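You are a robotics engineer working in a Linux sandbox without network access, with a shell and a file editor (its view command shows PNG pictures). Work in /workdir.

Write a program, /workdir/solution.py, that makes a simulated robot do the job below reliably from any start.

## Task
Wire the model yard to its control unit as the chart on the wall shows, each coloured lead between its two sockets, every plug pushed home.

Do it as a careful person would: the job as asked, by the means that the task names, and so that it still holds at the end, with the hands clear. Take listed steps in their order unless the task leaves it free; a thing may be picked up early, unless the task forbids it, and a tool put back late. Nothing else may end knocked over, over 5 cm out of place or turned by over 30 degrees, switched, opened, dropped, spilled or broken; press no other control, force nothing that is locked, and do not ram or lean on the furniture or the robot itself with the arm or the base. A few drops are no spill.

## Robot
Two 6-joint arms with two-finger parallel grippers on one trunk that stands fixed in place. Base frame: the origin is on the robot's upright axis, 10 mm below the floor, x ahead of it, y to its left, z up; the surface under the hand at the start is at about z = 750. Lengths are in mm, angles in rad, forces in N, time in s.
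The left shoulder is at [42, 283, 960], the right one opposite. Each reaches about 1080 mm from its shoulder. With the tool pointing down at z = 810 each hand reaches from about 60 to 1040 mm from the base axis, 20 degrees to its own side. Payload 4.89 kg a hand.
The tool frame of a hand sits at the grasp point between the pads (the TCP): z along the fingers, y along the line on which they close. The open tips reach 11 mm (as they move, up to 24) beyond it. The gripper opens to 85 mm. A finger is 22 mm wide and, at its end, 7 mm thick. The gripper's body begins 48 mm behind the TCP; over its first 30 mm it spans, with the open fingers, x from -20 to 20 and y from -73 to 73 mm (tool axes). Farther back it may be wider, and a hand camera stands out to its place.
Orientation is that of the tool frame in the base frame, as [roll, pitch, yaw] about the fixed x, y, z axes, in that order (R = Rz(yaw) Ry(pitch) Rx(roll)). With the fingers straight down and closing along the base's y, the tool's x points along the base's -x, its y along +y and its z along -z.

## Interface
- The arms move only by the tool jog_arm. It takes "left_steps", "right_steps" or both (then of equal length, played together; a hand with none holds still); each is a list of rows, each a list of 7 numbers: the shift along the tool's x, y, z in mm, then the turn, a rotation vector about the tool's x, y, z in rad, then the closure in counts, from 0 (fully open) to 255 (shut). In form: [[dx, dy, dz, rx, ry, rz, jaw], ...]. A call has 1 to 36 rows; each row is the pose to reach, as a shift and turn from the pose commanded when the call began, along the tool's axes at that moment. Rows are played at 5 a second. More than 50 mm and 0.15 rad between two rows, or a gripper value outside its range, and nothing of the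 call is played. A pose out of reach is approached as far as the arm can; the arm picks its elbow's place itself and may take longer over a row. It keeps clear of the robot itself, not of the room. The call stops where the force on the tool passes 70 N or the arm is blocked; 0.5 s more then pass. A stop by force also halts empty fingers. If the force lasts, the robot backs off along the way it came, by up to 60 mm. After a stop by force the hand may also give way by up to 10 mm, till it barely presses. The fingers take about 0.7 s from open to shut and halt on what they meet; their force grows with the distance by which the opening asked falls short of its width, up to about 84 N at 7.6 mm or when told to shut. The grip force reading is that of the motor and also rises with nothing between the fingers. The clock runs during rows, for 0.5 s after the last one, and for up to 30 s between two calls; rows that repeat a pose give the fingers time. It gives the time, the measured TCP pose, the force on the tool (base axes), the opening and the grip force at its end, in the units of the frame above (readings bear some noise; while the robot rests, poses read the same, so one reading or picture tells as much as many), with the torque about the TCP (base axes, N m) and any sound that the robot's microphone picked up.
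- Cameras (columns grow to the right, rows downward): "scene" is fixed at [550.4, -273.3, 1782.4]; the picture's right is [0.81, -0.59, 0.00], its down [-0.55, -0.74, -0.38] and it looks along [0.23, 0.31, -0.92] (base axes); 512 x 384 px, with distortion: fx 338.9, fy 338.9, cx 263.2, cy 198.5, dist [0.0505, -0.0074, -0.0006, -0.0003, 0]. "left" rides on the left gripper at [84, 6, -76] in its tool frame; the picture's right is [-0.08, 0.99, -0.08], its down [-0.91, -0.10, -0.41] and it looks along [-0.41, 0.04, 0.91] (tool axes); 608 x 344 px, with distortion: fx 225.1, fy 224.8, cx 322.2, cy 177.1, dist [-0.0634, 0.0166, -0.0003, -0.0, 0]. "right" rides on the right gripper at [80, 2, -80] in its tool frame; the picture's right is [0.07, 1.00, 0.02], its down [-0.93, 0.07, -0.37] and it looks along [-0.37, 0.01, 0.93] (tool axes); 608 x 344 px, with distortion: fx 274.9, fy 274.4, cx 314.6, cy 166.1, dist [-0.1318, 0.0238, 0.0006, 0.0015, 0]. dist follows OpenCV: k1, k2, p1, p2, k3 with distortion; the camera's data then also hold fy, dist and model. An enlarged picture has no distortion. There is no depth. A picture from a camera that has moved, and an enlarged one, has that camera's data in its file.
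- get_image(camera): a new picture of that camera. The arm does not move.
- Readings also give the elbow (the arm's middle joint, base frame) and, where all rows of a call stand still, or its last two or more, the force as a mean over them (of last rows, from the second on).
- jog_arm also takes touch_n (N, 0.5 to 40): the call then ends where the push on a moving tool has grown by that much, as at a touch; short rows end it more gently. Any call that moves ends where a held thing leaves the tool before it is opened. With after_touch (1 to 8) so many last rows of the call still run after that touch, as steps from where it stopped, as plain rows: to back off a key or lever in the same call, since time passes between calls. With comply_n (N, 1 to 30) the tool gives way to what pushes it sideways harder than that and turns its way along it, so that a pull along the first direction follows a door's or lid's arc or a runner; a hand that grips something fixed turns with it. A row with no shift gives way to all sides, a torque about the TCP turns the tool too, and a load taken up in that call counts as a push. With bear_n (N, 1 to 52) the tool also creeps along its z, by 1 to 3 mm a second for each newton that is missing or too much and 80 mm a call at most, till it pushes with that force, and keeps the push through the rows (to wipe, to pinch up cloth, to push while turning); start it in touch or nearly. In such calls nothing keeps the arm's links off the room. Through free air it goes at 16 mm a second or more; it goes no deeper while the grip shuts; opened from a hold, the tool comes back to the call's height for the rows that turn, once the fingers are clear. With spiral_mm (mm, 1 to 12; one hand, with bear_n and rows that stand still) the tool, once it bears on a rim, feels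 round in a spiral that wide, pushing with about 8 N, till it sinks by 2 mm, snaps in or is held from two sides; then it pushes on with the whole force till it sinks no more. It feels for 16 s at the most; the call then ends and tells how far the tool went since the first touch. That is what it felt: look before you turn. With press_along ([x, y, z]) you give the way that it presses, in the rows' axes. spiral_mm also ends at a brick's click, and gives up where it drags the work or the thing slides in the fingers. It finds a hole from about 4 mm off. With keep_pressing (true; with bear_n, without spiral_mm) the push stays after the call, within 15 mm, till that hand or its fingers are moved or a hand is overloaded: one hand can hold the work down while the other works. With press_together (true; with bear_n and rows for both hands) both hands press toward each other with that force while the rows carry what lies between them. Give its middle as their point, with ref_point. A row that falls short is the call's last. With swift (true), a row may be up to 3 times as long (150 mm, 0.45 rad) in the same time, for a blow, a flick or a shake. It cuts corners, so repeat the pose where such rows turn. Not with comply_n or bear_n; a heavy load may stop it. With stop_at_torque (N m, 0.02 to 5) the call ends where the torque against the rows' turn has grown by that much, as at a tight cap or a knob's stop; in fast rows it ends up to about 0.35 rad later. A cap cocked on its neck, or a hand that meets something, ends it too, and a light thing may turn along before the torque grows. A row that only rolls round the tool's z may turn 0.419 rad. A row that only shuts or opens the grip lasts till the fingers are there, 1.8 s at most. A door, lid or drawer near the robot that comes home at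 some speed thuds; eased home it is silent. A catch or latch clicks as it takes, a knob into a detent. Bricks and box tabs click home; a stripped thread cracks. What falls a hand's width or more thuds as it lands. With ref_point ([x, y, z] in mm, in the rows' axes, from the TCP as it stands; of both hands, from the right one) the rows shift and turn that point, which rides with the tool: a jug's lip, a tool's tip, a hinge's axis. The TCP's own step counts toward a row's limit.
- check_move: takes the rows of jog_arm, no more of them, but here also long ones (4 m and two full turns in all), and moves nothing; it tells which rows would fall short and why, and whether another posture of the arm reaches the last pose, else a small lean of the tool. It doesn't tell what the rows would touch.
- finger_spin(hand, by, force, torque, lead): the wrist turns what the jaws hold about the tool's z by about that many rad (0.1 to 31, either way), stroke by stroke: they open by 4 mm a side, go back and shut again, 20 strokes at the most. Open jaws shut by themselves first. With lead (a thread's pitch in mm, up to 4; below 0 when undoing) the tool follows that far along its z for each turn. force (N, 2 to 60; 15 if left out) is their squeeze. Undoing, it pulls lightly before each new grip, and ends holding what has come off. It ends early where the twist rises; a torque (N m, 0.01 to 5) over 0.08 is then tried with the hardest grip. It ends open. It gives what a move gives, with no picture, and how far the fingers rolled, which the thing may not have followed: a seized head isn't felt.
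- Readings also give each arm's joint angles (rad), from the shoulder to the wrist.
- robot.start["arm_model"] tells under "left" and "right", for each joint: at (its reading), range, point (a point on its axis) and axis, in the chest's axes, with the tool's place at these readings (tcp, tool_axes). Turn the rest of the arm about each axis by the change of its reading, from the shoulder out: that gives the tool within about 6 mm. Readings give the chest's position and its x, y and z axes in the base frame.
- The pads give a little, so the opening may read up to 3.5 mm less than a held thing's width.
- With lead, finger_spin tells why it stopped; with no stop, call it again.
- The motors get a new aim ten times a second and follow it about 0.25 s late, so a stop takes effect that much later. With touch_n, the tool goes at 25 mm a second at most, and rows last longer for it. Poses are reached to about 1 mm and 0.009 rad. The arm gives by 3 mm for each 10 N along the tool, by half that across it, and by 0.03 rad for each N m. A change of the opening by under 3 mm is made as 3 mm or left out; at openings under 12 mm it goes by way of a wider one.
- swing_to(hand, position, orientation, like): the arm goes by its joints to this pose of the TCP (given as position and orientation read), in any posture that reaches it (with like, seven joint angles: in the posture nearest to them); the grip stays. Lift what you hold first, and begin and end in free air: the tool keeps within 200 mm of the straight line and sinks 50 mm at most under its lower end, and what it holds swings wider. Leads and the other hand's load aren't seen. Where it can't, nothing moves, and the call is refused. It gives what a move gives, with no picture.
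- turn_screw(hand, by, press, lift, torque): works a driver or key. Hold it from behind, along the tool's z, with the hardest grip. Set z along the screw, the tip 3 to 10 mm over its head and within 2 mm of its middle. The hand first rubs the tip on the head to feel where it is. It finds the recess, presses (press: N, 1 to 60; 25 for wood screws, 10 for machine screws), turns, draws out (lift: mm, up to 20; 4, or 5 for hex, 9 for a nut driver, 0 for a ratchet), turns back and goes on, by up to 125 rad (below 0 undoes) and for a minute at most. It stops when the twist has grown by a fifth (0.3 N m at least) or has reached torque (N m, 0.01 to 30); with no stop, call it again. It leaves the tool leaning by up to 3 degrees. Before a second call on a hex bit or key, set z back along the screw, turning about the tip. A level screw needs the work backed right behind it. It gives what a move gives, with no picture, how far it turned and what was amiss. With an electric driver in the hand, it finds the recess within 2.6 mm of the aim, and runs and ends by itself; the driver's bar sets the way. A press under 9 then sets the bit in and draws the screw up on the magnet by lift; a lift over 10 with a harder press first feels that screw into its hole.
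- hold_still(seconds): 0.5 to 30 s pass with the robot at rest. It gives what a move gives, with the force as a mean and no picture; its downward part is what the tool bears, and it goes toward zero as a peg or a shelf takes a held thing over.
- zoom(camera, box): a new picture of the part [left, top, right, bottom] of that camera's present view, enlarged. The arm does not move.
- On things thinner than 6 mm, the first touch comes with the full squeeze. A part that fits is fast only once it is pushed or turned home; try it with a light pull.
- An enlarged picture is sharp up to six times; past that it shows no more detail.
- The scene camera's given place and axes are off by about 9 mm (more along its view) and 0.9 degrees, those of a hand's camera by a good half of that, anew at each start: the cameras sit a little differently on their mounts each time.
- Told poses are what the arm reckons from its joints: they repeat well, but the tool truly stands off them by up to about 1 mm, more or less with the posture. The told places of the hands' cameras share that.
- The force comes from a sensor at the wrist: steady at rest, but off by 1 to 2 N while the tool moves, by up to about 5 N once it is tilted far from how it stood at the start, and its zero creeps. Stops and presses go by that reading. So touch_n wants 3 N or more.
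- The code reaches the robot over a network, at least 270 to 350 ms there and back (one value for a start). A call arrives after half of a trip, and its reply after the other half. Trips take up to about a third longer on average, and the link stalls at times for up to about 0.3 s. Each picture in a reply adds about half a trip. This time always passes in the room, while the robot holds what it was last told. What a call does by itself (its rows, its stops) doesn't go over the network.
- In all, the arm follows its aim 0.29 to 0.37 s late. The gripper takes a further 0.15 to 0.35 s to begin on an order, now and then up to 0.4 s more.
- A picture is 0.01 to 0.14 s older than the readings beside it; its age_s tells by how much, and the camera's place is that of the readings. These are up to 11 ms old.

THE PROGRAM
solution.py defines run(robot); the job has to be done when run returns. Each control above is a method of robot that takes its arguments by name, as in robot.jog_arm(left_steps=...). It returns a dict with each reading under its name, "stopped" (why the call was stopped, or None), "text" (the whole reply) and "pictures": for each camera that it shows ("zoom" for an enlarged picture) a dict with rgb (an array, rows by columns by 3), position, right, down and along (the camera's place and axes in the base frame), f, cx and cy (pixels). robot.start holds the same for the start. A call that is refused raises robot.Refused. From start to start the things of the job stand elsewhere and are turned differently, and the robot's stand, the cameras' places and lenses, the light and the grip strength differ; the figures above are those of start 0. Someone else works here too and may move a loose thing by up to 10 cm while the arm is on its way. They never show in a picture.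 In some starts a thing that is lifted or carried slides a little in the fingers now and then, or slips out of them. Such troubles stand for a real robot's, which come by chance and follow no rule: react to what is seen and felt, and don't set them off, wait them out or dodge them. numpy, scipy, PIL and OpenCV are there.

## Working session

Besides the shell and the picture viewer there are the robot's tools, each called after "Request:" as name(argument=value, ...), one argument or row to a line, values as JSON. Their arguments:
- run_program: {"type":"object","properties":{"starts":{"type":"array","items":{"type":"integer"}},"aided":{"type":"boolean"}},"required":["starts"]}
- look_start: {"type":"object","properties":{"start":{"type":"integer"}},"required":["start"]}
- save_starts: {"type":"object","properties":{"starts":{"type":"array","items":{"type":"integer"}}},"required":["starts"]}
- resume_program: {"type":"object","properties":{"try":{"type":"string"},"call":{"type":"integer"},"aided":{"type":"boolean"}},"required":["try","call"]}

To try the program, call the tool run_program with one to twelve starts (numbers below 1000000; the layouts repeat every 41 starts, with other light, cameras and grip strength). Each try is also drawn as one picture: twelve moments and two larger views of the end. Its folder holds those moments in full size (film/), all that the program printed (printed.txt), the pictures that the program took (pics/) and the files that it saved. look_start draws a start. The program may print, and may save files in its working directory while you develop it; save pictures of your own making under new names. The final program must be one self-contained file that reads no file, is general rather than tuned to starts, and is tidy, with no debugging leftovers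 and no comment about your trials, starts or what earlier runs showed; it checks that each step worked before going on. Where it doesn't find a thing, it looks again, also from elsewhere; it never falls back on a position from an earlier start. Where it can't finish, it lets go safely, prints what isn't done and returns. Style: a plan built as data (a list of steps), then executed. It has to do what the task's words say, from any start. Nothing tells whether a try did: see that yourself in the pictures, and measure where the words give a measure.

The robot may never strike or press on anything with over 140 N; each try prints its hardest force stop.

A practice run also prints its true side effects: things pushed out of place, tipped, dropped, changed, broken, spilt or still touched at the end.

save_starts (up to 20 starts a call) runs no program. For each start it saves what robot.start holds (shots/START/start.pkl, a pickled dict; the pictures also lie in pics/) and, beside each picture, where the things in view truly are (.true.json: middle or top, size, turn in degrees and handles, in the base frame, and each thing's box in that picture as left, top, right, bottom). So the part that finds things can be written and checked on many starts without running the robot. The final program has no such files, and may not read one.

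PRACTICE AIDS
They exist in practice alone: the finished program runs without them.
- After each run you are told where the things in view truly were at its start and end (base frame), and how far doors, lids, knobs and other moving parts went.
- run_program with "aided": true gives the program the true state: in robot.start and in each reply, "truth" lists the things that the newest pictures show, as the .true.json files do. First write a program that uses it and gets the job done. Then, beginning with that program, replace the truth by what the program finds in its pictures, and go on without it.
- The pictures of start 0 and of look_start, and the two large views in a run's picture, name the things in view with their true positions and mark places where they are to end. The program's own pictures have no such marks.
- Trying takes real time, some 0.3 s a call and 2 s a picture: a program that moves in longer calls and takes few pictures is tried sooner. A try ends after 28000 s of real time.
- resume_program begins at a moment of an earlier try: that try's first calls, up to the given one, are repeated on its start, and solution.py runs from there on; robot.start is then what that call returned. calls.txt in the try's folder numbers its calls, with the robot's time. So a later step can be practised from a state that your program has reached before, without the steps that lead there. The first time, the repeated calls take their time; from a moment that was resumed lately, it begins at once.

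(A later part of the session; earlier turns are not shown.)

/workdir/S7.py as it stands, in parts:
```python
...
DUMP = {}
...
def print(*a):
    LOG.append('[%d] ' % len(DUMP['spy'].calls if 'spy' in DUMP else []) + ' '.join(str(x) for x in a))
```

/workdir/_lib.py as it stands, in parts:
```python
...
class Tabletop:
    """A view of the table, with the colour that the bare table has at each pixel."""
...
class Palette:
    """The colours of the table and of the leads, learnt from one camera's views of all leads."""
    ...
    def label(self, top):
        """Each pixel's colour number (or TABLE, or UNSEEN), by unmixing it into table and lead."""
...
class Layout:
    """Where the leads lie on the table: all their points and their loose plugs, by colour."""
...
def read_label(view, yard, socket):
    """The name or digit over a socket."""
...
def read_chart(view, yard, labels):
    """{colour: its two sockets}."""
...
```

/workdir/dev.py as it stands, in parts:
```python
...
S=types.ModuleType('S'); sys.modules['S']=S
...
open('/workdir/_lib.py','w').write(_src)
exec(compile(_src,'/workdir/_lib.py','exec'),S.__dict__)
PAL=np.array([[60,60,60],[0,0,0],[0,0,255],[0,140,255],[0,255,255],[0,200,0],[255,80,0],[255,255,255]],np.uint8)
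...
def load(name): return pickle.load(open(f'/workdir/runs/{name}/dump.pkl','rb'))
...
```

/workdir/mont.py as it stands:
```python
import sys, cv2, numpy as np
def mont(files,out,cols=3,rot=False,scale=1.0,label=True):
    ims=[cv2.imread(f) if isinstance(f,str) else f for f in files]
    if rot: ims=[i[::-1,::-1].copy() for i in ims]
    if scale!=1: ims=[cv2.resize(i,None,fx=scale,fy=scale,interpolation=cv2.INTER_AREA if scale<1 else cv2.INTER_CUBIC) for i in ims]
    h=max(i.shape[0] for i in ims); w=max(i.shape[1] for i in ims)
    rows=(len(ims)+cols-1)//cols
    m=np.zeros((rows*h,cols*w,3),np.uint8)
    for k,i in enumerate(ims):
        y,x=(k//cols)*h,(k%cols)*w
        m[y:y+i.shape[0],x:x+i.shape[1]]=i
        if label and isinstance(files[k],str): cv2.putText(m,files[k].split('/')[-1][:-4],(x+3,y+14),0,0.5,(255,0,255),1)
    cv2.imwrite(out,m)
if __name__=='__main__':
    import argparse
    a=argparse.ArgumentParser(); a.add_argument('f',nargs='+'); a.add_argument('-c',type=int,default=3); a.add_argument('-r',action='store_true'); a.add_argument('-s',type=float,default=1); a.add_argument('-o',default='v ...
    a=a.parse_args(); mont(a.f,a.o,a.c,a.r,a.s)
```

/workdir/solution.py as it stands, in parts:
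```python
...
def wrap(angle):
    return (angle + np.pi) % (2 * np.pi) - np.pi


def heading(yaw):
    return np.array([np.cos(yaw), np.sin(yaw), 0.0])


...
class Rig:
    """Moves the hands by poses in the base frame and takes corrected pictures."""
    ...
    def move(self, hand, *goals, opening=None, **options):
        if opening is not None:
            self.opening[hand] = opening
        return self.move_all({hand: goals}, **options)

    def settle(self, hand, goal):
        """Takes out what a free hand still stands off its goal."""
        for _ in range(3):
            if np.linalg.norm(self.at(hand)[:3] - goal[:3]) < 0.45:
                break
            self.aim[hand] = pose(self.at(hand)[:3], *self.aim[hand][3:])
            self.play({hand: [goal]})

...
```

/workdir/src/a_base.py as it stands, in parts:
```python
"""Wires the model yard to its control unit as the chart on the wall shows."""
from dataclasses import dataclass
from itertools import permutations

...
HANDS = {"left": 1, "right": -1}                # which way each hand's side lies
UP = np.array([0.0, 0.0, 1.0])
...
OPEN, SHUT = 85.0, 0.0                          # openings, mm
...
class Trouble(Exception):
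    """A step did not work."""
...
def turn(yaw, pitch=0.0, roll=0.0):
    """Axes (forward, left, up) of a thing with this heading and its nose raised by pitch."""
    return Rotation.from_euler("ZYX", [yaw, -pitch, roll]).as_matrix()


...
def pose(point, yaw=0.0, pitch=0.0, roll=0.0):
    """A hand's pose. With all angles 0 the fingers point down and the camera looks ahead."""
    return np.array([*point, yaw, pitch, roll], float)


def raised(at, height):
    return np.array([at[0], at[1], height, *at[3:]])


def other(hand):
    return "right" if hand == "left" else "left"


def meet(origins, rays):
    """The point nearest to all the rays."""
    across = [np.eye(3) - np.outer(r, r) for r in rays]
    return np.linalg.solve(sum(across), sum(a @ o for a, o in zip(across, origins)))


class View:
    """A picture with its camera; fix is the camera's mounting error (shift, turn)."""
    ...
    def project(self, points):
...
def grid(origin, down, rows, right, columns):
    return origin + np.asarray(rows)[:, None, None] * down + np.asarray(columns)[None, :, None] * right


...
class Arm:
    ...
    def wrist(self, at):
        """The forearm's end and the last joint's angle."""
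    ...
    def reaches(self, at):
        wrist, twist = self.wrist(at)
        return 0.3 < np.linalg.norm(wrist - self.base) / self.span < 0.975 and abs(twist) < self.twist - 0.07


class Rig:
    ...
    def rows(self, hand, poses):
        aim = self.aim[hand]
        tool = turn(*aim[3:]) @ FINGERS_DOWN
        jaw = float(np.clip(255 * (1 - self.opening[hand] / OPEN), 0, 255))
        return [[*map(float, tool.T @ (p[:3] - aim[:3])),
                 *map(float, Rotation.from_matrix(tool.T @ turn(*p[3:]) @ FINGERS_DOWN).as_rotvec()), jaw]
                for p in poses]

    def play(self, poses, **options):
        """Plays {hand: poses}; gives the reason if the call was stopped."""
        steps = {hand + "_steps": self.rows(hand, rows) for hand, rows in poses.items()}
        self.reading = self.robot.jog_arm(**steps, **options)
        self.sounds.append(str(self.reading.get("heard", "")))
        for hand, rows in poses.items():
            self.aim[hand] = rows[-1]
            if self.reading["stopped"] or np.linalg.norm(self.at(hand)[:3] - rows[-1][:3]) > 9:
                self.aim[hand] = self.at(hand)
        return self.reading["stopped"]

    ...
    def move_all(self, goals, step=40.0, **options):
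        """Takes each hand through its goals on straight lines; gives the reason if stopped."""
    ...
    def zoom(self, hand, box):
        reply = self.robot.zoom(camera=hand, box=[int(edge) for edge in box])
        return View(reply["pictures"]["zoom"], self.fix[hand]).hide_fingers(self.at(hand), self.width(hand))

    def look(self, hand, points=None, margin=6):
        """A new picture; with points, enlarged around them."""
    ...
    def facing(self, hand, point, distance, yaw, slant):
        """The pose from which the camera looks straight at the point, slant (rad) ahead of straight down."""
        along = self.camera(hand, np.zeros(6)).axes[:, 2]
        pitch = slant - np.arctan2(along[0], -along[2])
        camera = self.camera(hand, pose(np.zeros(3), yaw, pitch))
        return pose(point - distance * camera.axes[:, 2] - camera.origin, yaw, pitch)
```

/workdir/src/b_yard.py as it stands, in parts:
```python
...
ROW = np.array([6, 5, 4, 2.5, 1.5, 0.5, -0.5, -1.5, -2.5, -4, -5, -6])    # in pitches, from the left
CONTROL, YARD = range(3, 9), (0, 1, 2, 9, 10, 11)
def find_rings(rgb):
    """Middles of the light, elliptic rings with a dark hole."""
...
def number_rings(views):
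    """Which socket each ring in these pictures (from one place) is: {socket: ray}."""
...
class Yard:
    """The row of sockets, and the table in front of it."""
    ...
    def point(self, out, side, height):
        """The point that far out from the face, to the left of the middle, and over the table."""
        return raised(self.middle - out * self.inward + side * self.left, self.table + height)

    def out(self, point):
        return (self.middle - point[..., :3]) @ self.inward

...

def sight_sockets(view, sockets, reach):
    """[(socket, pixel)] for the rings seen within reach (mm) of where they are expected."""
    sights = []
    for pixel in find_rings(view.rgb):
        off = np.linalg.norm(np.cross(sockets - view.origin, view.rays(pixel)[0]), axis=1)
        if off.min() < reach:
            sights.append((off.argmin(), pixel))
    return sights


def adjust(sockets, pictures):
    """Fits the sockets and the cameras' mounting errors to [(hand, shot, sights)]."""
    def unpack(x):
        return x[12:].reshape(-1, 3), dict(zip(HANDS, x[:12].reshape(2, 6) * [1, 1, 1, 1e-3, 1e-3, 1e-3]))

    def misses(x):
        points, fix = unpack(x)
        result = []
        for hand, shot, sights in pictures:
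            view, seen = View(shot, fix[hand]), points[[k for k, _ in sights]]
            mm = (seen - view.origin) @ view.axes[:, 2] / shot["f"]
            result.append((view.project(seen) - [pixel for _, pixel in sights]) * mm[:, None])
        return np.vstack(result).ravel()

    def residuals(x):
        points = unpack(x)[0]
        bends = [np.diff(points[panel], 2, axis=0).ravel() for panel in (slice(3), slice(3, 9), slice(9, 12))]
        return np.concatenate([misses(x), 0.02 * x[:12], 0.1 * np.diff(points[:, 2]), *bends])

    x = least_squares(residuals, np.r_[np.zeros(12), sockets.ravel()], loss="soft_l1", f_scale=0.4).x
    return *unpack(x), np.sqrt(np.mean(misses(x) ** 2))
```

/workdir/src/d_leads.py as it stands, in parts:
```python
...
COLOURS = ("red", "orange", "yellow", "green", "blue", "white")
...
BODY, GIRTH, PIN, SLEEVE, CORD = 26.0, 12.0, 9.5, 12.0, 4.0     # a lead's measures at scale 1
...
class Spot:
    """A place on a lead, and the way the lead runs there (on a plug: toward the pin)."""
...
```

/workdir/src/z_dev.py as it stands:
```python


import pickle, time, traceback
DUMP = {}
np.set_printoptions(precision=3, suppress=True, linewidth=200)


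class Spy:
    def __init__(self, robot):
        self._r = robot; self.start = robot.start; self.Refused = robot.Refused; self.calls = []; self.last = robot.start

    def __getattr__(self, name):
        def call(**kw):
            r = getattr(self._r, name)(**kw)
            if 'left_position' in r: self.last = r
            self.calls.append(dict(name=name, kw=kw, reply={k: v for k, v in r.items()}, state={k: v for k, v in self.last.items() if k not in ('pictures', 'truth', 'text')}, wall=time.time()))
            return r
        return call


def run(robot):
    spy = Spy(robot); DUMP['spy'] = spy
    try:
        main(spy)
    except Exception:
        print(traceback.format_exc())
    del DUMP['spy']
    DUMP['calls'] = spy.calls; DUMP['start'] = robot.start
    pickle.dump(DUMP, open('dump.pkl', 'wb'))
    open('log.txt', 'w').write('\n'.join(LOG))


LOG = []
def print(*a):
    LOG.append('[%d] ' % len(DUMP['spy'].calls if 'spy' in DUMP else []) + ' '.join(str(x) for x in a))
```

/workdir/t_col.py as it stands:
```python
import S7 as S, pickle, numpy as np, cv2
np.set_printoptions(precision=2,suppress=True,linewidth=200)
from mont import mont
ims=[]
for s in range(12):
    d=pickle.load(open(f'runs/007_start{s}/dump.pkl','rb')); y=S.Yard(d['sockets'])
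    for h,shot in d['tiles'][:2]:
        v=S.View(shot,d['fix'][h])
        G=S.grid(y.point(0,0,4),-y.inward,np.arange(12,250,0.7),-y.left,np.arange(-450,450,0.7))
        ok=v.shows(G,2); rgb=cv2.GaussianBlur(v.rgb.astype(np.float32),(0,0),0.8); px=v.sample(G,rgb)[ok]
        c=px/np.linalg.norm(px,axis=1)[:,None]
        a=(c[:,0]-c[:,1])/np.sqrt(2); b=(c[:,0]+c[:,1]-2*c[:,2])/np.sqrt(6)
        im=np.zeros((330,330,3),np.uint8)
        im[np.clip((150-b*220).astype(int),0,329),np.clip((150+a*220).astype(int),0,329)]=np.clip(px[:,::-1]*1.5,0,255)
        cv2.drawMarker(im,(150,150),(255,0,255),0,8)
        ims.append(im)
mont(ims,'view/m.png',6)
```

```bash
cd /workdir && mkdir -p old && mv src/x_*.py S7.py t_col.py t_ring.py devcam.py old/ && rm -rf runs/004_* && python - <<'E'
s=open('src/b_yard.py').read()
a=s.index('def sight_sockets')
s=s[:a]+'''def adjust(sockets, pictures):
    """Fits the sockets and the cameras' mounting errors to the rings in [(hand, shot)]."""
    def unpack(x):
        return x[12:].reshape(-1, 3), dict(zip(HANDS, x[:12].reshape(2, 6) * [1, 1, 1, 1e-3, 1e-3, 1e-3]))

    def misses(x):
        """For each picture: how far (mm) each ring lies from each socket."""
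        points, fix = unpack(x)
        for (hand, shot), pixels in zip(pictures, rings):
            view = View(shot, fix[hand])
            yield (view.project(points) - pixels[:, None]) * ((points - view.origin) @ view.axes[:, 2:]) / shot["f"]

    def residuals(x):
        points = unpack(x)[0]
        bends = [np.diff(panel, 2, axis=0).ravel() for panel in np.split(points, [CONTROL.start, CONTROL.stop])]
        return np.concatenate([*(miss[pair].ravel() for miss, pair in zip(misses(x), pairs)),
                               0.02 * x[:12], 0.1 * np.diff(points[:, 2]), *bends])

    rings = [find_rings(shot["rgb"]) for _, shot in pictures]
    fit = np.r_[np.zeros(12), sockets.ravel()]
    for reach in (24, 10, 3, 1):
        pairs = [np.linalg.norm(miss, axis=2) < reach for miss in misses(fit)]
        fit = least_squares(residuals, fit, loss="soft_l1", f_scale=0.4, max_nfev=40).x
    if sum(pair.sum(0) for pair in pairs).min() < 2:
        raise Trouble("the sockets could not be measured")
    return unpack(fit)
'''
open('src/b_yard.py','w').write(s)
s=open('src/a_base.py').read()
s=s.replace('''            if self.reading["stopped"] or np.linalg.norm(self.at(hand)[:3] - rows[-1][:3]) > 9:
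''','''            if self.reading["stopped"] or np.linalg.norm(self.at(hand)[:3] - rows[-1][:3]) > 2.5:
''')
open('src/a_base.py','w').write(s)
E
cat > t_cal.py <<'E'
from dev import *
for s in range(12):
    d=load(f'007_start{s}'); t=time.time()
    try: p,fix=S.adjust(d['cal'][0],[p[:2] for p in d['cal'][1]]); y=S.Yard(p)
    except S.Trouble as e: print(s,e); continue
    print(s,'%.1f'%(time.time()-t),y.out(p).round(1),(p[:,2]-y.middle[2]).round(1), np.abs(p-d['sockets']).max().round(2), [round(z-24.2-y.table,1) for z in d['touch'].values()])
E
python t_cal.py
cat > src/f_job.py <<'E'


# ---------------------------------------------------------------- looking

PARK = {hand: pose([300, 360 * side, 1080]) for hand, side in HANDS.items()}
TIPS, FINGER = 24.2, np.array([11.0, 7.0])      # how far the shut tips reach; a finger's half width and thickness
BULK = np.array([[20, 66, 45], [20, -66, 45], [-20, 66, 45], [-20, -66, 45], [-118, 32, 50], [-118, -32, 50]])


class Eyes:
    """Takes the hands to where their cameras can see things, and tells what they see."""

    def __init__(self, rig):
        self.rig, self.yard, self.palettes = rig, None, {}

    def allows(self, hand, at):
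        """Whether the hand reaches this pose, clear of the side wall, the yard and the parked hand."""
        arm, yard = self.rig.arms[hand], self.yard
        bulk = at[:3] + BULK @ turn(*at[3:]).T
        return (np.linalg.norm((at - PARK[other(hand)])[:2]) > 270 and arm.reaches(at)
                and yard.side(arm.wrist(at)[0]) > -528 and yard.side(bulk).min() > -580
                and np.all((yard.out(bulk) > 8) | (bulk[:, 2] > yard.table + 96 * yard.scale)))

    def route(self, hand, goal):
        """The way to a pose, over the leads and plugs."""
        safe = self.yard.table + 115
        return [raised(at, max(at[2], safe)) for at in (self.rig.aim[hand], goal)] + [goal]

    def travel(self, goals):
        """Takes the hands to {hand: pose}; a hand that has none is parked first."""
        idle = {hand: PARK[hand] for hand in HANDS
                if hand not in goals and np.linalg.norm(self.rig.aim[hand] - PARK[hand]) > 20}
        for moves in filter(None, (idle, goals)):
            if self.rig.move_all({hand: self.route(hand, goal) for hand, goal in moves.items()}):
                raise Trouble("an arm was stopped on its way")

    def viewpoint(self, hand, point, distance, slant, yaw=0.0):
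        """The least slanted pose, from this slant on, from which the hand can look at the point."""
        for more in np.arange(0, 0.5, 0.05):
            for aside in (0, 40, -40, 80, -80, 130, -130):
                at = self.rig.facing(hand, point + aside * self.yard.left, distance, self.yard.yaw + yaw, slant + more)
                if self.allows(hand, at):
                    return at
                if not self.rig.arms[hand].reaches(at):
                    break
        raise Trouble("there is no place to look from")

    def find_yard(self):
        rig = self.rig
        rig.opening = {hand: SHUT for hand in HANDS}
        for ahead, shift, pitch in ((560, -60, 0.55), (500, -60, 0.6), (620, -100, 0.55), (560, 20, 0.45)):
            rays, origins = [], []
            rig.move_all({hand: [pose([ahead, shift + 190 * side, 1040], 0, pitch)] for hand, side in HANDS.items()})
            for hand in HANDS:
                views = [rig.zoom(hand, [left, 90, left + 280, 250]) for left in (50, 280)]
                rays.append(number_rings(views))
                origins.append(views[0].origin)
            both = sorted(set(rays[0]) & set(rays[1]))
            if len(both) >= 4:
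                step, middle = np.polyfit(ROW[both], [meet(origins, [r[k] for r in rays]) for k in both], 1)
                self.yard = Yard(middle + np.outer(ROW, step))
                if 0.8 < self.yard.scale < 1.2:
                    return
        raise Trouble("the row of sockets was not found")

    def measure_sockets(self):
        rig, yard, pictures = self.rig, self.yard, []
        for hand, side in HANDS.items():
            for along, distance, slant, yaw in ((4.5, 230, 0.95, 0), (4.0, 230, 0.7, -0.7), (4.0, 210, 0.45, 0),
                                                (2.5, 230, 0.7, 0.7), (1.0, 230, 0.95, 0), (1.0, 230, 0.7, -0.7),
                                                (2.5, 330, 0.8, 0)):
                target = yard.middle + side * along * yard.pitch * yard.left
                with suppress(Trouble):
                    self.travel({hand: self.viewpoint(hand, target, distance, slant, side * yaw)})
                    near = np.abs(ROW - side * along) <= distance / 90
                    pictures.append((hand, rig.look(hand, yard.sockets[near], 20).shot))
        sockets, rig.fix = adjust(yard.sockets, pictures)
        self.yard = Yard(sockets)
        DUMP['fix'] = rig.fix; DUMP['sockets'] = sockets; print('sockets', len(pictures), self.yard.scale, sockets[:, 2] - self.yard.middle[2])  # dev

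    def read_wiring(self):
        """{colour: its two sockets}, from the chart and the sockets' labels."""
        rig, yard, labels = self.rig, self.yard, {}
        rig.opening = {hand: OPEN for hand in HANDS}
        for reader, distance in (("right", 560), ("left", 520), ("right", 480), ("left", 440)):
            with suppress(Trouble):
                for group in np.arange(len(ROW)).reshape(-1, 3):
                    middle = yard.sockets[group[1]] + 25 * UP
                    hand = "left" if yard.side(middle) > 0 else "right"
                    self.travel({hand: self.viewpoint(hand, middle + 15 * UP, distance / 2.2, 1.05)})
                    view = rig.look(hand, grid(middle, UP, [-22, 22], yard.left, [-82, 82]))
                    labels.update({socket: read_label(view, yard, socket) for socket in group})
                middle = yard.point(-270, 0, 240)
                self.travel({reader: self.viewpoint(reader, middle + 40 * UP, distance, 1.5)})
                return read_chart(rig.look(reader, grid(middle, UP, [-160, 130], yard.left, [-240, 240])), yard, labels)
        raise Trouble("the chart could not be read")

    def tabletop(self, hand, outs, sides):
        corners = [self.yard.point(out, side, 0) for out in outs for side in sides]
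        return Tabletop(self.rig.look(hand, corners, 0), self.yard)

    def learn_colours(self):
        self.rig.opening = {hand: SHUT for hand in HANDS}
        for hand in reversed(HANDS):
            self.travel({hand: self.viewpoint(hand, self.yard.point(170, 0, 0), 470, 0.2)})
            self.palettes[hand] = Palette([self.tabletop(hand, (20, 340), (0, side)) for side in (450, -450)])
            p = self.palettes[hand]; print('palette', hand, np.degrees(p.hues).round(), p.table.round(), np.array(p.leads).round().astype(int).tolist(), np.array(p.counts)); DUMP['pal' + hand] = p.__dict__  # dev

    def labelled(self, hand, outs, sides):
        top = self.tabletop(hand, outs, sides)
        return top.view, self.palettes[hand].label(top)

    def survey(self, seated):
        """The layout of the whole table."""
        self.rig.opening, tiles = {hand: SHUT for hand in HANDS}, []
        for outs, aim, slant in (((0, 270), 30, 0.35), ((220, 520), 310, 0.05)):
            self.travel({hand: self.viewpoint(hand, self.yard.point(aim, 210 * side, 0), 400, slant)
                         for hand, side in HANDS.items()})
            tiles += [self.labelled(hand, outs, (-40 * side, 480 * side)) for hand, side in HANDS.items()]
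        return Layout(self.yard, tiles, seated)

    def scan(self, hand, point, seated):
        """The layout around a point, seen from above it."""
        self.rig.opening[hand] = SHUT
        self.travel({hand: self.viewpoint(hand, point, 330, 0.0)})
        outs, sides = self.yard.out(point) + [-100, 100], self.yard.side(point) + [-170, 170]
        return Layout(self.yard, [self.labelled(hand, outs, sides)], seated)
E
```

```text
0 1.7 [-0.  -0.1 -0.2 -0.   0.1  0.2  0.2  0.1 -0.  -0.1 -0.1 -0.1] [-0.  -0.1 -0.2 -0.1 -0.   0.1  0.1  0.1  0.   0.   0.1  0.1] 0.11 [np.float64(-1.1), np.float64(0.2)]
1 1.8 [-2.  -1.9 -1.9  2.   2.   1.9  1.9  1.9  2.  -2.  -2.  -1.9] [ 0.2  0.3  0.3  0.1  0.1  0.  -0.  -0.1 -0.1 -0.2 -0.3 -0.3] 0.06 [np.float64(-0.6), np.float64(-0.1)]
2 1.4 [-1.1 -1.1 -1.1  1.1  1.1  1.1  1.1  1.1  1.1 -1.2 -1.1 -1. ] [-0.  -0.  -0.  -0.1 -0.   0.   0.   0.   0.  -0.1 -0.   0.1] 0.08 [np.float64(-0.4), np.float64(-0.8)]
3 1.6 [-0.2 -0.1 -0.2 -0.   0.2  0.3  0.3  0.2 -0.  -0.3 -0.2 -0.1] [ 0.2  0.1  0.  -0.   0.   0.1  0.1  0.  -0.2 -0.3 -0.1 -0. ] 0.28 [np.float64(-0.6), np.float64(0.2)]
4 2.1 [-2.  -2.  -2.   1.9  2.   2.   2.1  2.   2.  -2.1 -2.  -2. ] [-0.   0.   0.  -0.2 -0.1 -0.1 -0.1 -0.   0.1  0.1  0.1  0.2] 2.63 [np.float64(-0.7), np.float64(-0.4)]
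5 1.8 [-2.7 -2.8 -2.9  2.7  2.8  2.9  2.9  2.8  2.6 -2.7 -2.8 -2.8] [-0.  -0.1 -0.1  0.   0.1  0.1  0.2  0.1 -0.  -0.1 -0.1 -0.1] 0.17 [np.float64(-1.0), np.float64(-0.7)]
6 1.6 [-2.  -2.  -2.   1.9  2.   2.   2.   2.1  2.1 -2.  -2.  -2. ] [ 0.4  0.3  0.2 -0.  -0.1 -0.1 -0.2 -0.1  0.  -0.2 -0.2 -0.2] 0.13 [np.float64(-1.0), np.float64(-0.6)]
7 1.5 [-0.9 -1.  -1.1  1.   1.   1.1  1.1  1.   1.  -1.2 -1.  -0.9] [-0.  -0.1 -0.1 -0.2 -0.2 -0.1 -0.1 -0.  -0.   0.1  0.3  0.5] 0.13 [np.float64(-0.1), np.float64(-0.8)]
8 1.9 [-2.3 -2.4 -2.5  2.2  2.4  2.5  2.5  2.5  2.5 -2.5 -2.5 -2.4] [ 0.5  0.3  0.2  0.   0.1  0.1  0.1  0.1 -0.  -0.4 -0.5 -0.5] 0.07 [np.float64(-0.6), np.float64(-0.1)]
9 1.3 [-2.6 -2.5 -2.5  2.4  2.5  2.6  2.6  2.6  2.5 -2.5 -2.5 -2.5] [ 0.6  0.5  0.4  0.1  0.  -0.  -0.1 -0.2 -0.3 -0.2 -0.3 -0.5] 0.12 [np.float64(-1.0), np.float64(-1.2)]
10 1.7 [-3.1 -3.1 -3.1  3.   3.2  3.3  3.2  3.1  3.  -3.2 -3.1 -3. ] [-0.  -0.1 -0.1 -0.2 -0.1 -0.   0.  -0.  -0.1  0.   0.2  0.3] 0.5 [np.float64(-0.4), np.float64(-0.2)]
11 the sockets could not be measured
```

```bash
cd /workdir && python - <<'E'
s=open('src/b_yard.py').read()
s=s.replace("    if sum(pair.sum(0) for pair in pairs).min() < 2:\n","    print('sightings', sum(pair.sum(0) for pair in pairs), [int(p.sum()) for p in pairs])  # dev\n    if sum(pair.sum(0) for pair in pairs).reshape(-1, 3).sum(1).min() < 5:\n")
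open('src/b_yard.py','w').write(s)
s=open('src/a_base.py').read()
s=s.replace("from dataclasses import dataclass\nfrom itertools import permutations","from collections import Counter\nfrom contextlib import suppress\nfrom dataclasses import dataclass\nfrom itertools import permutations, product")
open('src/a_base.py','w').write(s)
E
mv src/f_job.py src/f_eyes.py; python t_cal.py | grep sight; cat > t_v.py <<'E'
from dev import *
d=load('007_start11')
mont([p[1]['rgb'][...,::-1] for p in d['cal'][1]][:12],'view/m.png',4,rot=True,scale=0.55)
E
python t_v.py
```

```text
sightings [4 5 5 7 8 7 7 8 7 5 5 3] [4, 5, 4, 6, 5, 5, 7, 4, 5, 4, 5, 5, 5, 7]
sightings [3 5 5 8 8 7 8 8 8 5 5 4] [4, 5, 4, 5, 5, 6, 7, 4, 6, 4, 6, 5, 6, 7]
sightings [4 5 5 7 8 8 7 8 8 5 5 4] [4, 6, 4, 6, 5, 6, 7, 4, 5, 4, 6, 5, 5, 7]
sightings [3 5 5 8 8 7 8 8 7 5 5 4] [4, 5, 4, 5, 5, 5, 7, 4, 6, 4, 6, 5, 6, 7]
sightings [3 5 5 8 8 6 8 8 8 5 5 5] [4, 5, 4, 4, 5, 6, 7, 4, 6, 4, 6, 5, 6, 8]
sightings [4 5 4 7 8 8 7 8 6 5 5 3] [4, 6, 4, 5, 5, 5, 7, 4, 5, 3, 5, 5, 5, 7]
sightings [4 5 5 7 8 8 6 8 8 5 5 3] [4, 6, 4, 6, 5, 6, 7, 4, 5, 4, 4, 5, 5, 7]
sightings [3 5 5 8 8 7 8 8 7 5 5 4] [4, 5, 4, 5, 5, 5, 7, 4, 6, 4, 6, 5, 6, 7]
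sightings [4 5 5 7 8 8 8 8 8 5 5 4] [4, 6, 4, 6, 5, 6, 7, 4, 6, 4, 6, 5, 5, 7]
sightings [3 5 5 8 8 7 8 8 7 5 5 4] [4, 5, 4, 5, 5, 5, 7, 4, 6, 4, 6, 5, 6, 7]
sightings [4 5 5 7 8 6 6 8 6 5 5 3] [4, 5, 4, 6, 5, 5, 7, 4, 4, 4, 5, 5, 3, 7]
sightings [4 5 5 7 8 7 7 8 7 5 5 1] [4, 5, 4, 6, 5, 5, 7, 4, 4, 3, 5, 5, 5, 7]
```

View /workdir/view/m.png

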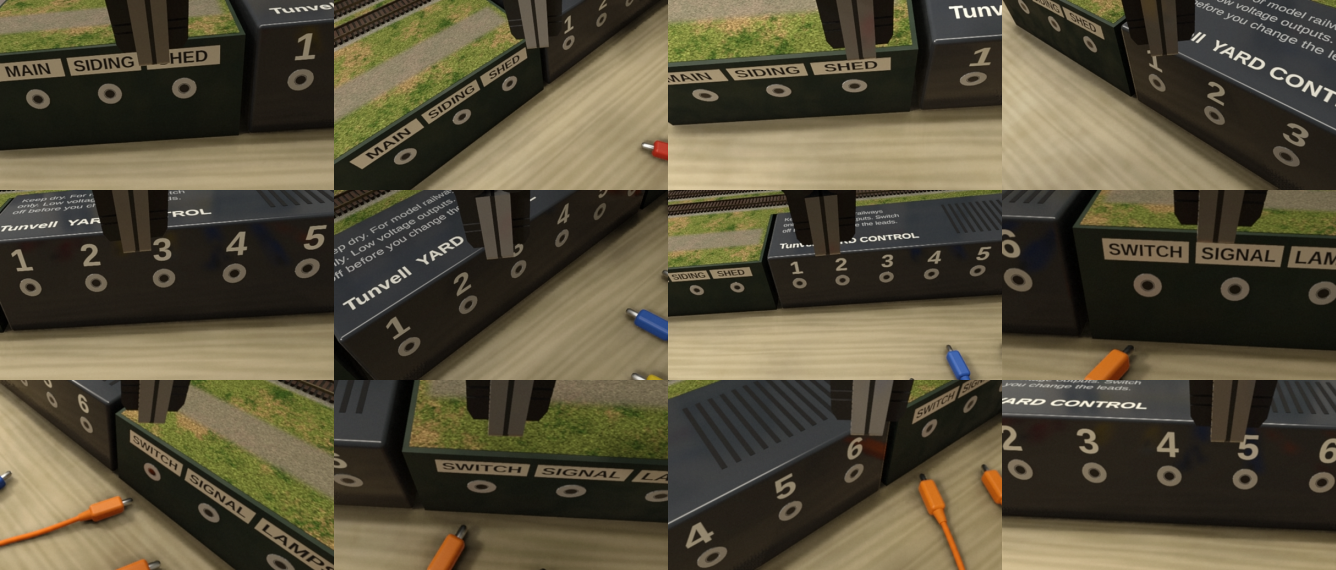

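```bash
cd /workdir && sed -i 's/yard.sockets\[near\], 20)/yard.sockets[near], 32)/' src/f_eyes.py && cat > src/g_job.py <<'E'


# ---------------------------------------------------------------- handling

PLUG_OPENING, CORD_OPENING = 21.0, 16.0
SEARCH = ((0, 0), (0, 2.4), (0, -2.4), (2.4, 0), (-2.4, 0), (0, 4.8), (0, -4.8))    # around a socket: left, up


def room(spot, opening, own, foreign):
    """How far the open fingers stay from other things when they come down on either side of a spot."""
    local = spot.local(own)
    beside = np.abs(local[:, 1]) > opening / 2 - 0.5
    things = np.abs(np.vstack([local[beside], spot.local(foreign)]))
    return np.min(np.max(things - FINGER - [0, opening / 2], axis=1), initial=50.0)


def gap(points, others):
    return cKDTree(others).query(points)[0].min() if len(points) and len(others) else np.inf


class Job:
    """The steps that a plan is made of, and what is known of the wiring so far."""

    def __init__(self, robot):
        self.rig = Rig(robot)
        self.eyes = Eyes(self.rig)
        self.wiring = {}                        # colour: its sockets, from the left
        self.seated = {}                        # socket: colour of the plug in it
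        self.failures = Counter()               # by colour
        self.last_seen = {}                     # colour: about where its loose plugs are
        self.surveyed = None                    # the layout, till something is moved
        self.inspected = False

    @property
    def yard(self):
        return self.eyes.yard

    def layout(self):
        if self.surveyed is None:
            self.surveyed = self.eyes.survey(self.seated)
            self.last_seen = {colour: np.mean([plug.middle for plug in plugs], 0)
                              for colour, plugs in self.surveyed.plugs.items() if plugs}
            print('survey', {c: [tell(self.yard, p) for p in ps] for c, ps in self.surveyed.plugs.items() if ps})  # dev
        return self.surveyed

    def open_sockets(self, colour):
        return [socket for socket in self.wiring[colour] if socket not in self.seated]

    def is_loose(self, colour):
        return colour not in self.seated.values()

    def beyond_loop(self, colour, points):
        """How far points lie outside the place that a lead takes up once it is plugged in."""
        left, right = self.yard.side(self.yard.sockets[list(self.wiring[colour])])
        depth = 38 + np.sqrt(max(160 ** 2 - (left - right) ** 2 / 4, 0))
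        sides = self.yard.side(points)
        return np.max([self.yard.out(points) - depth, sides - left, right - sides], 0)

    def blockers(self, colour):
        """The loose leads that this one would come to lie on."""
        return [lead for lead, points in self.layout().points.items()
                if lead != colour and self.is_loose(lead) and np.sum(self.beyond_loop(colour, points) < 20) > 12]

    # ---- gripping

    def plug_grip(self, plug, pitch):
        """The hand's pose around a level plug: a little behind its middle, the tips 2 mm short of its underside."""
        depth = (self.yard.scale * GIRTH / 2 - 2 - FINGER[0] * np.sin(pitch)) / np.cos(pitch)
        point = plug.middle - 3 * heading(plug.yaw) + (TIPS - depth) * turn(plug.yaw, pitch)[:, 2]
        return pose(point, plug.yaw, pitch)

    def home(self, socket, pitch):
        """The hand's pose around a plug that is home in this socket."""
        middle = self.yard.sockets[socket] - self.yard.scale * BODY / 2 * self.yard.inward
        return self.plug_grip(Spot(raised(middle, self.yard.middle[2] + 0.6), self.yard.yaw), pitch)

    def pitch_for(self, hand, socket):
        """The least lean with which the hand reaches the socket, or None."""
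        return next((pitch for pitch in np.arange(0, 0.4, 0.04)
                     if self.eyes.allows(hand, self.home(socket, pitch))), None)

    def take(self, hand, at, opening, width):
        """Comes down on something and grips it; it has to be of this width."""
        rig = self.rig
        self.surveyed, self.inspected, rig.opening[hand] = None, False, opening
        self.eyes.travel({hand: at + pose(22 * UP)})
        rig.settle(hand, at + pose(22 * UP))
        if rig.move(hand, at, step=4, touch_n=6):
            print('touched', rig.at(hand) - at)  # dev
            if rig.at(hand)[2] > at[2] + 2.2:
                raise Trouble("the fingers came down on something")
            rig.move(hand, rig.at(hand) + pose(1.2 * UP))
        if abs(rig.grip(hand, SHUT) - self.yard.scale * width) > 1.6:
            raise Trouble(f"the fingers shut on {rig.width(hand):.1f} mm")
        print('took', hand, rig.at(hand) - at, rig.width(hand), rig.force(hand))  # dev

    def carry(self, hand, *goals, **options):
        """Moves what the hand holds, and checks that it is still held."""
        width = self.rig.width(hand)
        stopped = self.rig.move(hand, *goals, **options)
        if self.rig.width(hand) < width / 2:
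            raise Trouble("the lead slipped out of the fingers")
        if stopped:
            raise Trouble(f"the hand was {stopped}")

    def release(self, hand):
        self.rig.aim[hand] = self.rig.at(hand)
        self.rig.grip(hand, PLUG_OPENING)
        self.rig.move(hand, self.rig.at(hand) + pose(45 * UP), step=15)

    # ---- moving a loose lead

    def cord_spots(self, layout, colour):
        """[(spot, room)] for the places where a lead's bare cord can be gripped."""
        own, foreign, found = layout.points[colour], layout.others(colour), []
        for point in own[::3]:
            near = own[np.linalg.norm(own - point, axis=1) < 11]
            if len(near) >= 12 and gap([point], [plug.middle for plug in layout.plugs[colour]]) > 45:
                spread, axes = np.linalg.eigh(np.cov(near[:, :2].T))
                spot = Spot(near.mean(0), np.arctan2(axes[1, 1], axes[0, 1]))
                if spread[0] < 8 and spread[1] > 25:
                    found.append((spot, room(spot, CORD_OPENING, own, foreign)))
        return [(spot, space) for spot, space in found if space > 0]

    def cord_grips(self, hand, spot):
        point = raised(spot.middle, self.yard.table + TIPS + 0.3)
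        grips = [pose(point, spot.yaw + turns * np.pi) for turns in (-1, 0, 1)]
        return [at for at in grips if self.eyes.allows(hand, at)]

    def places(self, colour, wish, keep_off):
        """[(cost, spot)] for laying a lead down with its plugs at the spot, the best first."""
        yard = self.yard
        spots = [Spot(yard.point(out, side, 0), yard.yaw + yaw)
                 for out, side, yaw in product(range(120, 301, 15), range(-420, 421, 15), (0, 0.3, -0.3))]
        outline = np.array(list(product(range(-190, 31, 20), (-36, 0, 36), [0])))
        covered = np.array([spot.middle + outline @ turn(spot.yaw).T for spot in spots])
        space = cKDTree(self.layout().others(colour)).query(covered, distance_upper_bound=50)[0].min(1)
        for lead in keep_off:
            space = np.minimum(space, self.beyond_loop(lead, covered).min(1))
        costs = [np.linalg.norm(spot.middle - wish) + 100 * abs(spot.yaw - yard.yaw) for spot in spots]
        costs += 0.3 * np.maximum(0, 50 - space) ** 2
        return [(costs[k], spots[k]) for k in np.argsort(costs)]

    def lay_path(self, grip, ends, place):
        """Lifts a lead by its cord till it hangs, then lays it down with its ends at the place."""
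        reach = 178 * self.yard.scale
        toward = (np.mean(ends, 0) - grip[:3]) * [1, 1, 0]
        hang = max(reach, *np.linalg.norm(np.array(ends) - grip[:3], axis=1)) + 65
        yaw = grip[3] + wrap(place.yaw - np.arctan2(toward[1], toward[0]))
        arc = [(np.cos(1.3), hang)] + [(np.cos(a), (reach + 12) * np.sin(a)) for a in (1.3, 0.9, 0.5, 0.03)]
        return [grip + pose(0.1 * toward + 90 * UP), grip + pose(0.5 * toward + hang * UP)] + [
            pose(raised(place.middle - back * reach * heading(place.yaw), grip[2] + high), yaw) for back, high in arc]

    def best_move(self, hand, spot, ends, places):
        """(cost, grip, path, place) of the best way for this hand to take a lead to one of the places."""
        grips = [grip for grip in self.cord_grips(hand, spot)
                 if self.eyes.allows(hand, self.lay_path(grip, ends, places[0][1])[1])]
        for (cost, place), grip in product(places, sorted(grips, key=lambda at: abs(at[3]))):
            path = self.lay_path(grip, ends, place)
            if self.eyes.allows(hand, path[-1]) and self.eyes.allows(hand, path[2]):
                return cost, grip, path, place
        return np.inf, None, None, None

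    def shift(self, colour, places):
        """Takes a loose lead by the middle of its cord and lays it at one of the places."""
        layout = self.layout()
        spots = self.cord_spots(layout, colour)
        if not spots:
            raise Trouble(f"the {colour} cord lies free nowhere")
        ends = [plug.middle for plug in layout.plugs[colour]] or [min(layout.points[colour], key=self.yard.out)]
        spots = [(gap([spot.middle], ends) + 2 * min(space, 8), spot) for spot, space in spots]
        spot = next((spot for _, spot in sorted(spots, key=lambda scored: -scored[0])
                     if any(self.cord_grips(hand, spot) for hand in HANDS)), spots[0][1])
        hand = min(HANDS, key=lambda hand: self.best_move(hand, spot, ends, places)[0]
                   - 0.01 * HANDS[hand] * self.yard.side(spot.middle))
        near = [(gap([spot.middle], [seen.middle]) - min(space, 5), seen)
                for seen, space in self.cord_spots(self.eyes.scan(hand, spot.middle, self.seated), colour)]
        off, spot = min(near, key=lambda scored: scored[0], default=(np.inf, None))
        if off > 15:
            raise Trouble(f"the {colour} cord is not where it was")
        _, grip, path, place = self.best_move(hand, spot, ends, places)
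        if grip is None:
            raise Trouble(f"the {colour} cord is out of reach")
        print('shift', colour, hand, tell(self.yard, spot), '->', tell(self.yard, place), 'off %.1f' % off)  # dev
        self.take(hand, grip, CORD_OPENING, CORD)
        entangled = gap(layout.points[colour], layout.others(colour, among=self.seated.values())) < 15
        self.carry(hand, *path[:2], step=25, **({"touch_n": 10} if entangled else {}))
        self.carry(hand, *path[2:], step=25)
        self.release(hand)
        self.last_seen[colour] = place.middle

    def set_aside(self, colour):
        """Takes a lead back from where plugged leads will hang."""
        points, waiting = self.layout().points[colour], [lead for lead in self.wiring if self.open_sockets(lead)]
        if len(points):
            self.shift(colour, self.places(colour, self.yard.point(270, self.yard.side(points).mean(), 0), waiting))

    def fetch(self, colour):
        """Brings a lead in front of its sockets, unless it lies well where it is."""
        layout, yard = self.layout(), self.yard
        if self.blockers(colour):
            raise Trouble(f"other leads lie in the {colour} lead's place")
        lane = yard.side(yard.sockets[list(self.wiring[colour])]).mean()
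        plugs = self.free_plugs(layout, colour)
        handy = (len(plugs) == 2 and not self.failures[colour]
                 and all(abs(yard.side(plug.middle) - lane) < 150 and yard.out(plug.middle) < 310
                         and abs(plug.yaw - yard.yaw) < 0.8 and self.ways([plug], self.wiring[colour]) for plug in plugs)
                 and gap(layout.points[colour], layout.others(colour)) > 12)
        if not handy:
            self.shift(colour, self.places(colour, yard.point(170, lane, 0), []))

    # ---- plugging in

    def free_plugs(self, layout, colour):
        """The plugs that lie clear enough to be gripped, from the left."""
        plugs = [plug for plug in layout.plugs[colour] if plug.match > 0.72
                 and room(plug, PLUG_OPENING, layout.points[colour], layout.others(colour)) > -1]
        return sorted(plugs, key=lambda plug: -self.yard.side(plug.middle))

    def ways(self, plugs, sockets):
        """[(cost, hand, grip, socket)] for taking one of the plugs to one of the sockets, the best first."""
        pairs = zip(plugs, sockets) if len(plugs) == len(sockets) else product(plugs, sockets)
        found = []
        for (plug, socket), (hand, side) in product(pairs, HANDS.items()):
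            pitch = self.pitch_for(hand, socket)
            for askew in () if pitch is None else (0, 0.2, -0.2, 2 * np.pi, -2 * np.pi):
                grip = self.plug_grip(Spot(plug.middle, plug.yaw + askew), pitch)
                if self.eyes.allows(hand, grip):
                    cost = (gap([plug.middle], self.yard.sockets[[socket]]) + 200 * pitch + 20 * abs(askew)
                            - 5 * side * np.sign(ROW[socket]))
                    found.append((cost, hand, grip, socket))
                    break
        return sorted(found, key=lambda way: way[0])

    def find_way(self, colour):
        """Looks at the lead's loose plugs from close by; gives (hand, grip, socket), or None."""
        sockets = self.open_sockets(colour)
        hand = "left" if ROW[sockets[0]] > 0 else "right"
        for look in range(4):
            if colour not in self.last_seen:
                self.layout()
            point = self.last_seen.pop(colour, None)
            if point is None:
                break
            looker = hand if HANDS[hand] * self.yard.side(point) > -100 else other(hand)
            seen = self.eyes.scan(looker, point, self.seated)
            ways = self.ways(self.free_plugs(seen, colour), sockets)
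            print('scan', colour, looker, '%.0f %.0f' % (self.yard.out(point), self.yard.side(point)), [(tell(self.yard, p), round(room(p, PLUG_OPENING, seen.points[colour], seen.others(colour)))) for p in seen.plugs[colour]], len(ways))  # dev
            if ways and (gap([point], [ways[0][2][:3]]) < 90 or look >= 2):
                rest = [plug.middle for plug in seen.plugs[colour]]
                self.last_seen[colour] = max(rest, key=lambda middle: gap([middle], [ways[0][2][:3]]))
                return ways[0][1:]
            if ways or (seen.plugs[colour] and gap([point], [seen.plugs[colour][0].middle]) > 60):
                self.last_seen[colour] = ways[0][2][:3] if ways else seen.plugs[colour][0].middle
        return None

    def push(self, hand, home):
        """Pushes the held plug toward home; gives whether it snapped in and how far short of home it is."""
        rig, inward = self.rig, self.yard.inward
        for force in (20, 36):
            heard = len(rig.sounds)
            rig.move(hand, home + pose(9 * inward), step=1.3, touch_n=force)
            snapped, short = "snap" in " ".join(rig.sounds[heard:]), (home - rig.at(hand))[:3] @ inward
            print('  push', force, snapped, 'short %.1f side %.1f up %.1f' % (short, (rig.at(hand) - home)[:3] @ self.yard.left, (rig.at(hand) - home)[2]), rig.force(hand), rig.width(hand), rig.sounds[heard:])  # dev
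            if snapped or not 1 < short < PIN - 2.5:
                break
        return snapped, short

    def plug_in(self, colour):
        """Puts one of the lead's loose plugs into one of its sockets."""
        rig, yard = self.rig, self.yard
        way = self.find_way(colour)
        if way is None:
            for socket in [socket for socket, lead in self.seated.items() if lead == colour]:
                self.unplug(socket)
            raise Trouble(f"no {colour} plug lies free")
        hand, grip, socket = way
        print('plug', colour, hand, socket, grip)  # dev
        self.take(hand, grip, PLUG_OPENING, GIRTH)
        home = self.home(socket, grip[4]) + pose((rig.at(hand)[2] - grip[2]) * UP)
        back = pose(-(PIN + 4) * yard.inward)
        over = home + 3 * back + pose(25 * UP)
        self.carry(hand, raised(grip, over[2]), over, home + 1.5 * back, step=25)
        for left, up in SEARCH:
            aim = home + pose(left * yard.left + up * UP)
            self.carry(hand, aim + back, step=5)
            rig.settle(hand, aim + back)
            if self.push(hand, aim)[0]:
                self.seated[socket] = colour
                return self.release(hand)
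            self.carry(hand, aim + back, step=5)
        self.put_down(hand, raised(pose(grip[:3], *home[3:]), grip[2]))
        raise Trouble(f"the {colour} plug did not go in")

    def put_down(self, hand, at):
        """Lays the plug that the hand holds in front of a socket back on the table."""
        over = self.rig.at(hand) + pose(25 * (UP - self.yard.inward))
        self.carry(hand, over, raised(at, over[2]), at + pose(6 * UP), step=5, touch_n=10)
        self.release(hand)

    def take_seated(self, socket):
        """Grips the plug in a socket; gives the hand and its pose."""
        hand = "left" if ROW[socket] > 0 else "right"
        home = self.home(socket, self.pitch_for(hand, socket) or 0.0)
        self.take(hand, home, PLUG_OPENING, GIRTH)
        return hand, home

    def unplug(self, socket):
        hand, home = self.take_seated(socket)
        self.carry(hand, home - pose(25 * self.yard.inward), step=4)
        del self.seated[socket]
        self.put_down(hand, home - pose(230 * self.yard.inward + 39 * self.yard.scale * UP))

    def inspect(self):
        self.inspected = True
        rig, yard = self.rig, self.yard
        rig.opening = {hand: OPEN for hand in HANDS}
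        DUMP['inspect'] = []  # dev
        for group in np.arange(len(ROW)).reshape(-1, 3):
            middle = yard.sockets[group[1]] - 20 * yard.inward
            hand = "left" if yard.side(middle) > 0 else "right"
            self.eyes.travel({hand: self.eyes.viewpoint(hand, middle, 250, 0.45)})
            view = rig.look(hand, grid(middle, yard.inward, [-35, 35], yard.left, [-75, 75]))
            DUMP['inspect'].append((hand, group, len(DUMP['spy'].calls)))  # dev

    # ---- the plan

    def read_chart(self):
        self.wiring = self.eyes.read_wiring()
        print(self.wiring)  # dev

    def let_go(self):
        """Lowers and releases whatever is held, and lifts the hands off the table."""
        self.surveyed, self.last_seen = None, {}
        for hand in HANDS:
            at = self.rig.at(hand)
            if self.rig.opening[hand] == SHUT and self.rig.width(hand) > 1.5:
                if at[2] > self.yard.table + 100:
                    self.rig.move(hand, raised(at, self.yard.table + 70), step=5, touch_n=8)
                self.release(hand)

    def plan(self):
        """The steps that are still to be done: [(action, *arguments)]."""
        waiting, cleared, steps = [colour for colour in self.wiring if self.open_sockets(colour)], [], []
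        while waiting:
            in_way = {colour: [lead for lead in self.blockers(colour) if lead not in cleared] for colour in waiting}
            colour = min(waiting, key=lambda lead: (self.failures[lead] // 3, self.is_loose(lead), len(in_way[lead]),
                                                    np.diff(ROW[list(self.wiring[lead])])[0]))
            steps += [(self.set_aside, lead) for lead in in_way[colour]]
            steps += [(self.fetch, colour)] * self.is_loose(colour)
            steps += [(self.plug_in, colour) for _ in self.open_sockets(colour)]
            cleared += [*in_way[colour], colour]
            waiting.remove(colour)
        return steps + [(self.inspect,)] if steps or not self.inspected else []

    def execute(self, steps):
        """Does the steps in turn; gives False as soon as one does not work."""
        print('PLAN', [' '.join([s[0].__name__, *map(str, s[1:])]) for s in steps])  # dev
        for action, *arguments in steps:
            try:
                print('== %.0fs' % self.rig.reading['time'], action.__name__, *arguments)  # dev
                action(*arguments)
            except (Trouble, self.rig.robot.Refused) as trouble:
                print(f"{action.__name__}: {trouble}")
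                self.failures.update(arguments)
                self.let_go()
                return False
        return True


def main(robot):
    job = Job(robot)
    eyes = job.eyes
    if job.execute([(eyes.find_yard,), (eyes.measure_sockets,), (job.read_chart,), (eyes.learn_colours,)]):
        for _ in range(ROUNDS):
            steps = job.plan()
            if not steps:
                break
            job.execute(steps)
        eyes.travel({})
    print('END', job.rig.reading['time'], job.seated, [s for s in job.rig.sounds if s and s != 'None'])
ROUNDS = 4
E
python - <<'E'
s=open('/workdir/src/d_leads.py').read()
s+='''
    def others(self, colour, among=COLOURS):
        """The points of the other leads."""
        return np.vstack([np.zeros((0, 3))] + [self.points[lead] for lead in set(among) - {colour}])
'''
open('/workdir/src/d_leads.py','w').write(s)
s=open('/workdir/src/z_dev.py').read()
s=s.replace("reply={k: v for k, v in r.items()}","reply=dict(r, pictures={n: dict(p, rgb=cv2.imencode('.png', p['rgb'])[1].tobytes()) for n, p in r.get('pictures', {}).items()})")
s+='''

def tell(yard, p):
    return 'o%.0f s%.0f a%.0f m%.2f' % (yard.out(p.middle), yard.side(p.middle), np.degrees(p.yaw - yard.yaw), p.match)
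'''
open('/workdir/src/z_dev.py','w').write(s)
s=open('/workdir/dev.py').read()
s=s.replace("exec(compile","S.DUMP={}\nexec(compile")
open('/workdir/dev.py','w').write(s)
E
cat > mk.sh <<'E'
cd /workdir; cat src/[a-h]*.py src/z_dev.py $1 > solution.py; python -m py_compile solution.py && (python -m pyflakes solution.py 2>/dev/null; wc -l solution.py)
E
sh mk.sh
```

```text
1175 solution.py
```

Request:
run_program(
  starts=[0,4],
  aided=true,
)

```text
start 0: the program ran to its end; ended at 897 s after 416 calls; force stops 0; side effects: none; picture: runs/008_start0/film.png
truly, at the start (base frame, mm): green lead middle [583.0, 282.0, 752.0]; green plug middle [695.0, 267.0, 756.0], turned -112.0 degrees; green plug middle [675.0, 215.0, 756.0], turned -112.0 degrees; red lead middle [594.0, 66.0, 752.0]; red plug middle [692.0, 124.0, 756.0], turned -74.0 degrees; red plug middle [708.0, 71.0, 756.0], turned -74.0 degrees; yellow lead middle [630.0, -17.0, 752.0]; yellow plug middle [748.0, 36.0, 756.0], turned -71.0 degrees; yellow plug middle [725.0, -37.0, 756.0], turned -76.0 degrees; blue lead middle [710.0, -90.0, 752.0]; blue plug middle [821.0, -68.0, 756.0], turned -93.0 degrees; blue plug middle [818.0, -125.0, 756.0], turned -96.0 degrees; orange lead middle [650.0, -241.0, 752.0]; orange plug middle [751.0, -188.0, 756.0], turned -77.0 degrees; orange plug middle [764.0, -243.0, 756.0], turned -77.0 degrees; white lead middle [629.0, -368.0, 752.0]
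truly, at the end (base frame, mm): green lead middle [771.0, -173.0, 773.0]; green plug middle [867.0, -98.0, 795.0], turned -82.0 degrees; green plug middle [884.0, -222.0, 793.0], turned -82.0 degrees; red lead middle [736.0, 148.0, 772.0]; red plug middle [812.0, 272.0, 794.0], turned -81.0 degrees; red plug middle [845.0, 50.0, 795.0], turned -82.0 degrees; yellow lead middle [783.0, -174.0, 775.0]; yellow plug middle [859.0, -49.0, 794.0], turned -81.0 degrees; yellow plug middle [892.0, -271.0, 795.0], turned -82.0 degrees; blue lead middle [725.0, 144.0, 773.0]; blue plug middle [820.0, 223.0, 795.0], turned -82.0 degrees; blue plug middle [838.0, 99.0, 795.0], turned -82.0 degrees; orange lead middle [787.0, -249.0, 773.0]; orange plug middle [874.0, -148.0, 794.0], turned -82.0 degrees; orange plug middle [899.0, -321.0, 795.0], turned -82.0 degrees; white lead middle [740.0, 72.0, 773.0]

start 4: the program ran to its end; ended at 888 s after 404 calls; force stops 0; side effects: none; picture: runs/008_start4/film.png
truly, at the start (base frame, mm): green lead middle [786.0, 172.0, 740.0]; green plug middle [886.0, 120.0, 743.0], turned -132.0 degrees; green plug middle [849.0, 78.0, 743.0], turned -132.0 degrees; red lead middle [653.0, -45.0, 740.0]; red plug middle [757.0, -2.0, 743.0], turned -82.0 degrees; red plug middle [765.0, -57.0, 743.0], turned -82.0 degrees; yellow lead middle [700.0, -158.0, 740.0]; yellow plug middle [813.0, -145.0, 743.0], turned -94.0 degrees; yellow plug middle [803.0, -197.0, 743.0], turned -99.0 degrees; blue lead middle [665.0, -291.0, 745.0]; blue plug middle [769.0, -264.0, 746.0], turned 115.0 degrees; blue plug middle [766.0, -288.0, 745.0], turned 77.0 degrees; orange lead middle [713.0, -308.0, 740.0]; orange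 plug middle [825.0, -324.0, 743.0], turned -113.0 degrees; orange plug middle [802.0, -375.0, 743.0], turned -113.0 degrees; white lead middle [619.0, -429.0, 740.0]
truly, at the end (base frame, mm): green lead middle [786.0, 171.0, 740.0]; green plug middle [886.0, 120.0, 743.0], turned -132.0 degrees; green plug middle [849.0, 78.0, 743.0], turned -129.0 degrees; red lead middle [567.0, 5.0, 743.0]; red plug middle [679.0, -3.0, 744.0], turned -108.0 degrees; red plug middle [666.0, -16.0, 745.0], turned -84.0 degrees; yellow lead middle [526.0, -112.0, 740.0]; yellow plug middle [644.0, -82.0, 743.0], turned -94.0 degrees; yellow plug middle [623.0, -159.0, 743.0], turned -94.0 degrees; blue lead middle [818.0, -14.0, 764.0]; blue plug middle [900.0, -104.0, 780.0], turned 74.0 degrees; blue plug middle [934.0, 10.0, 780.0], turned 76.0 degrees; orange lead middle [712.0, -310.0, 740.0]; orange plug middle [825.0, -324.0, 743.0], turned -111.0 degrees; orange plug middle [802.0, -375.0, 743.0], turned -113.0 degrees; white lead middle [740.0, -83.0, 752.0]
```

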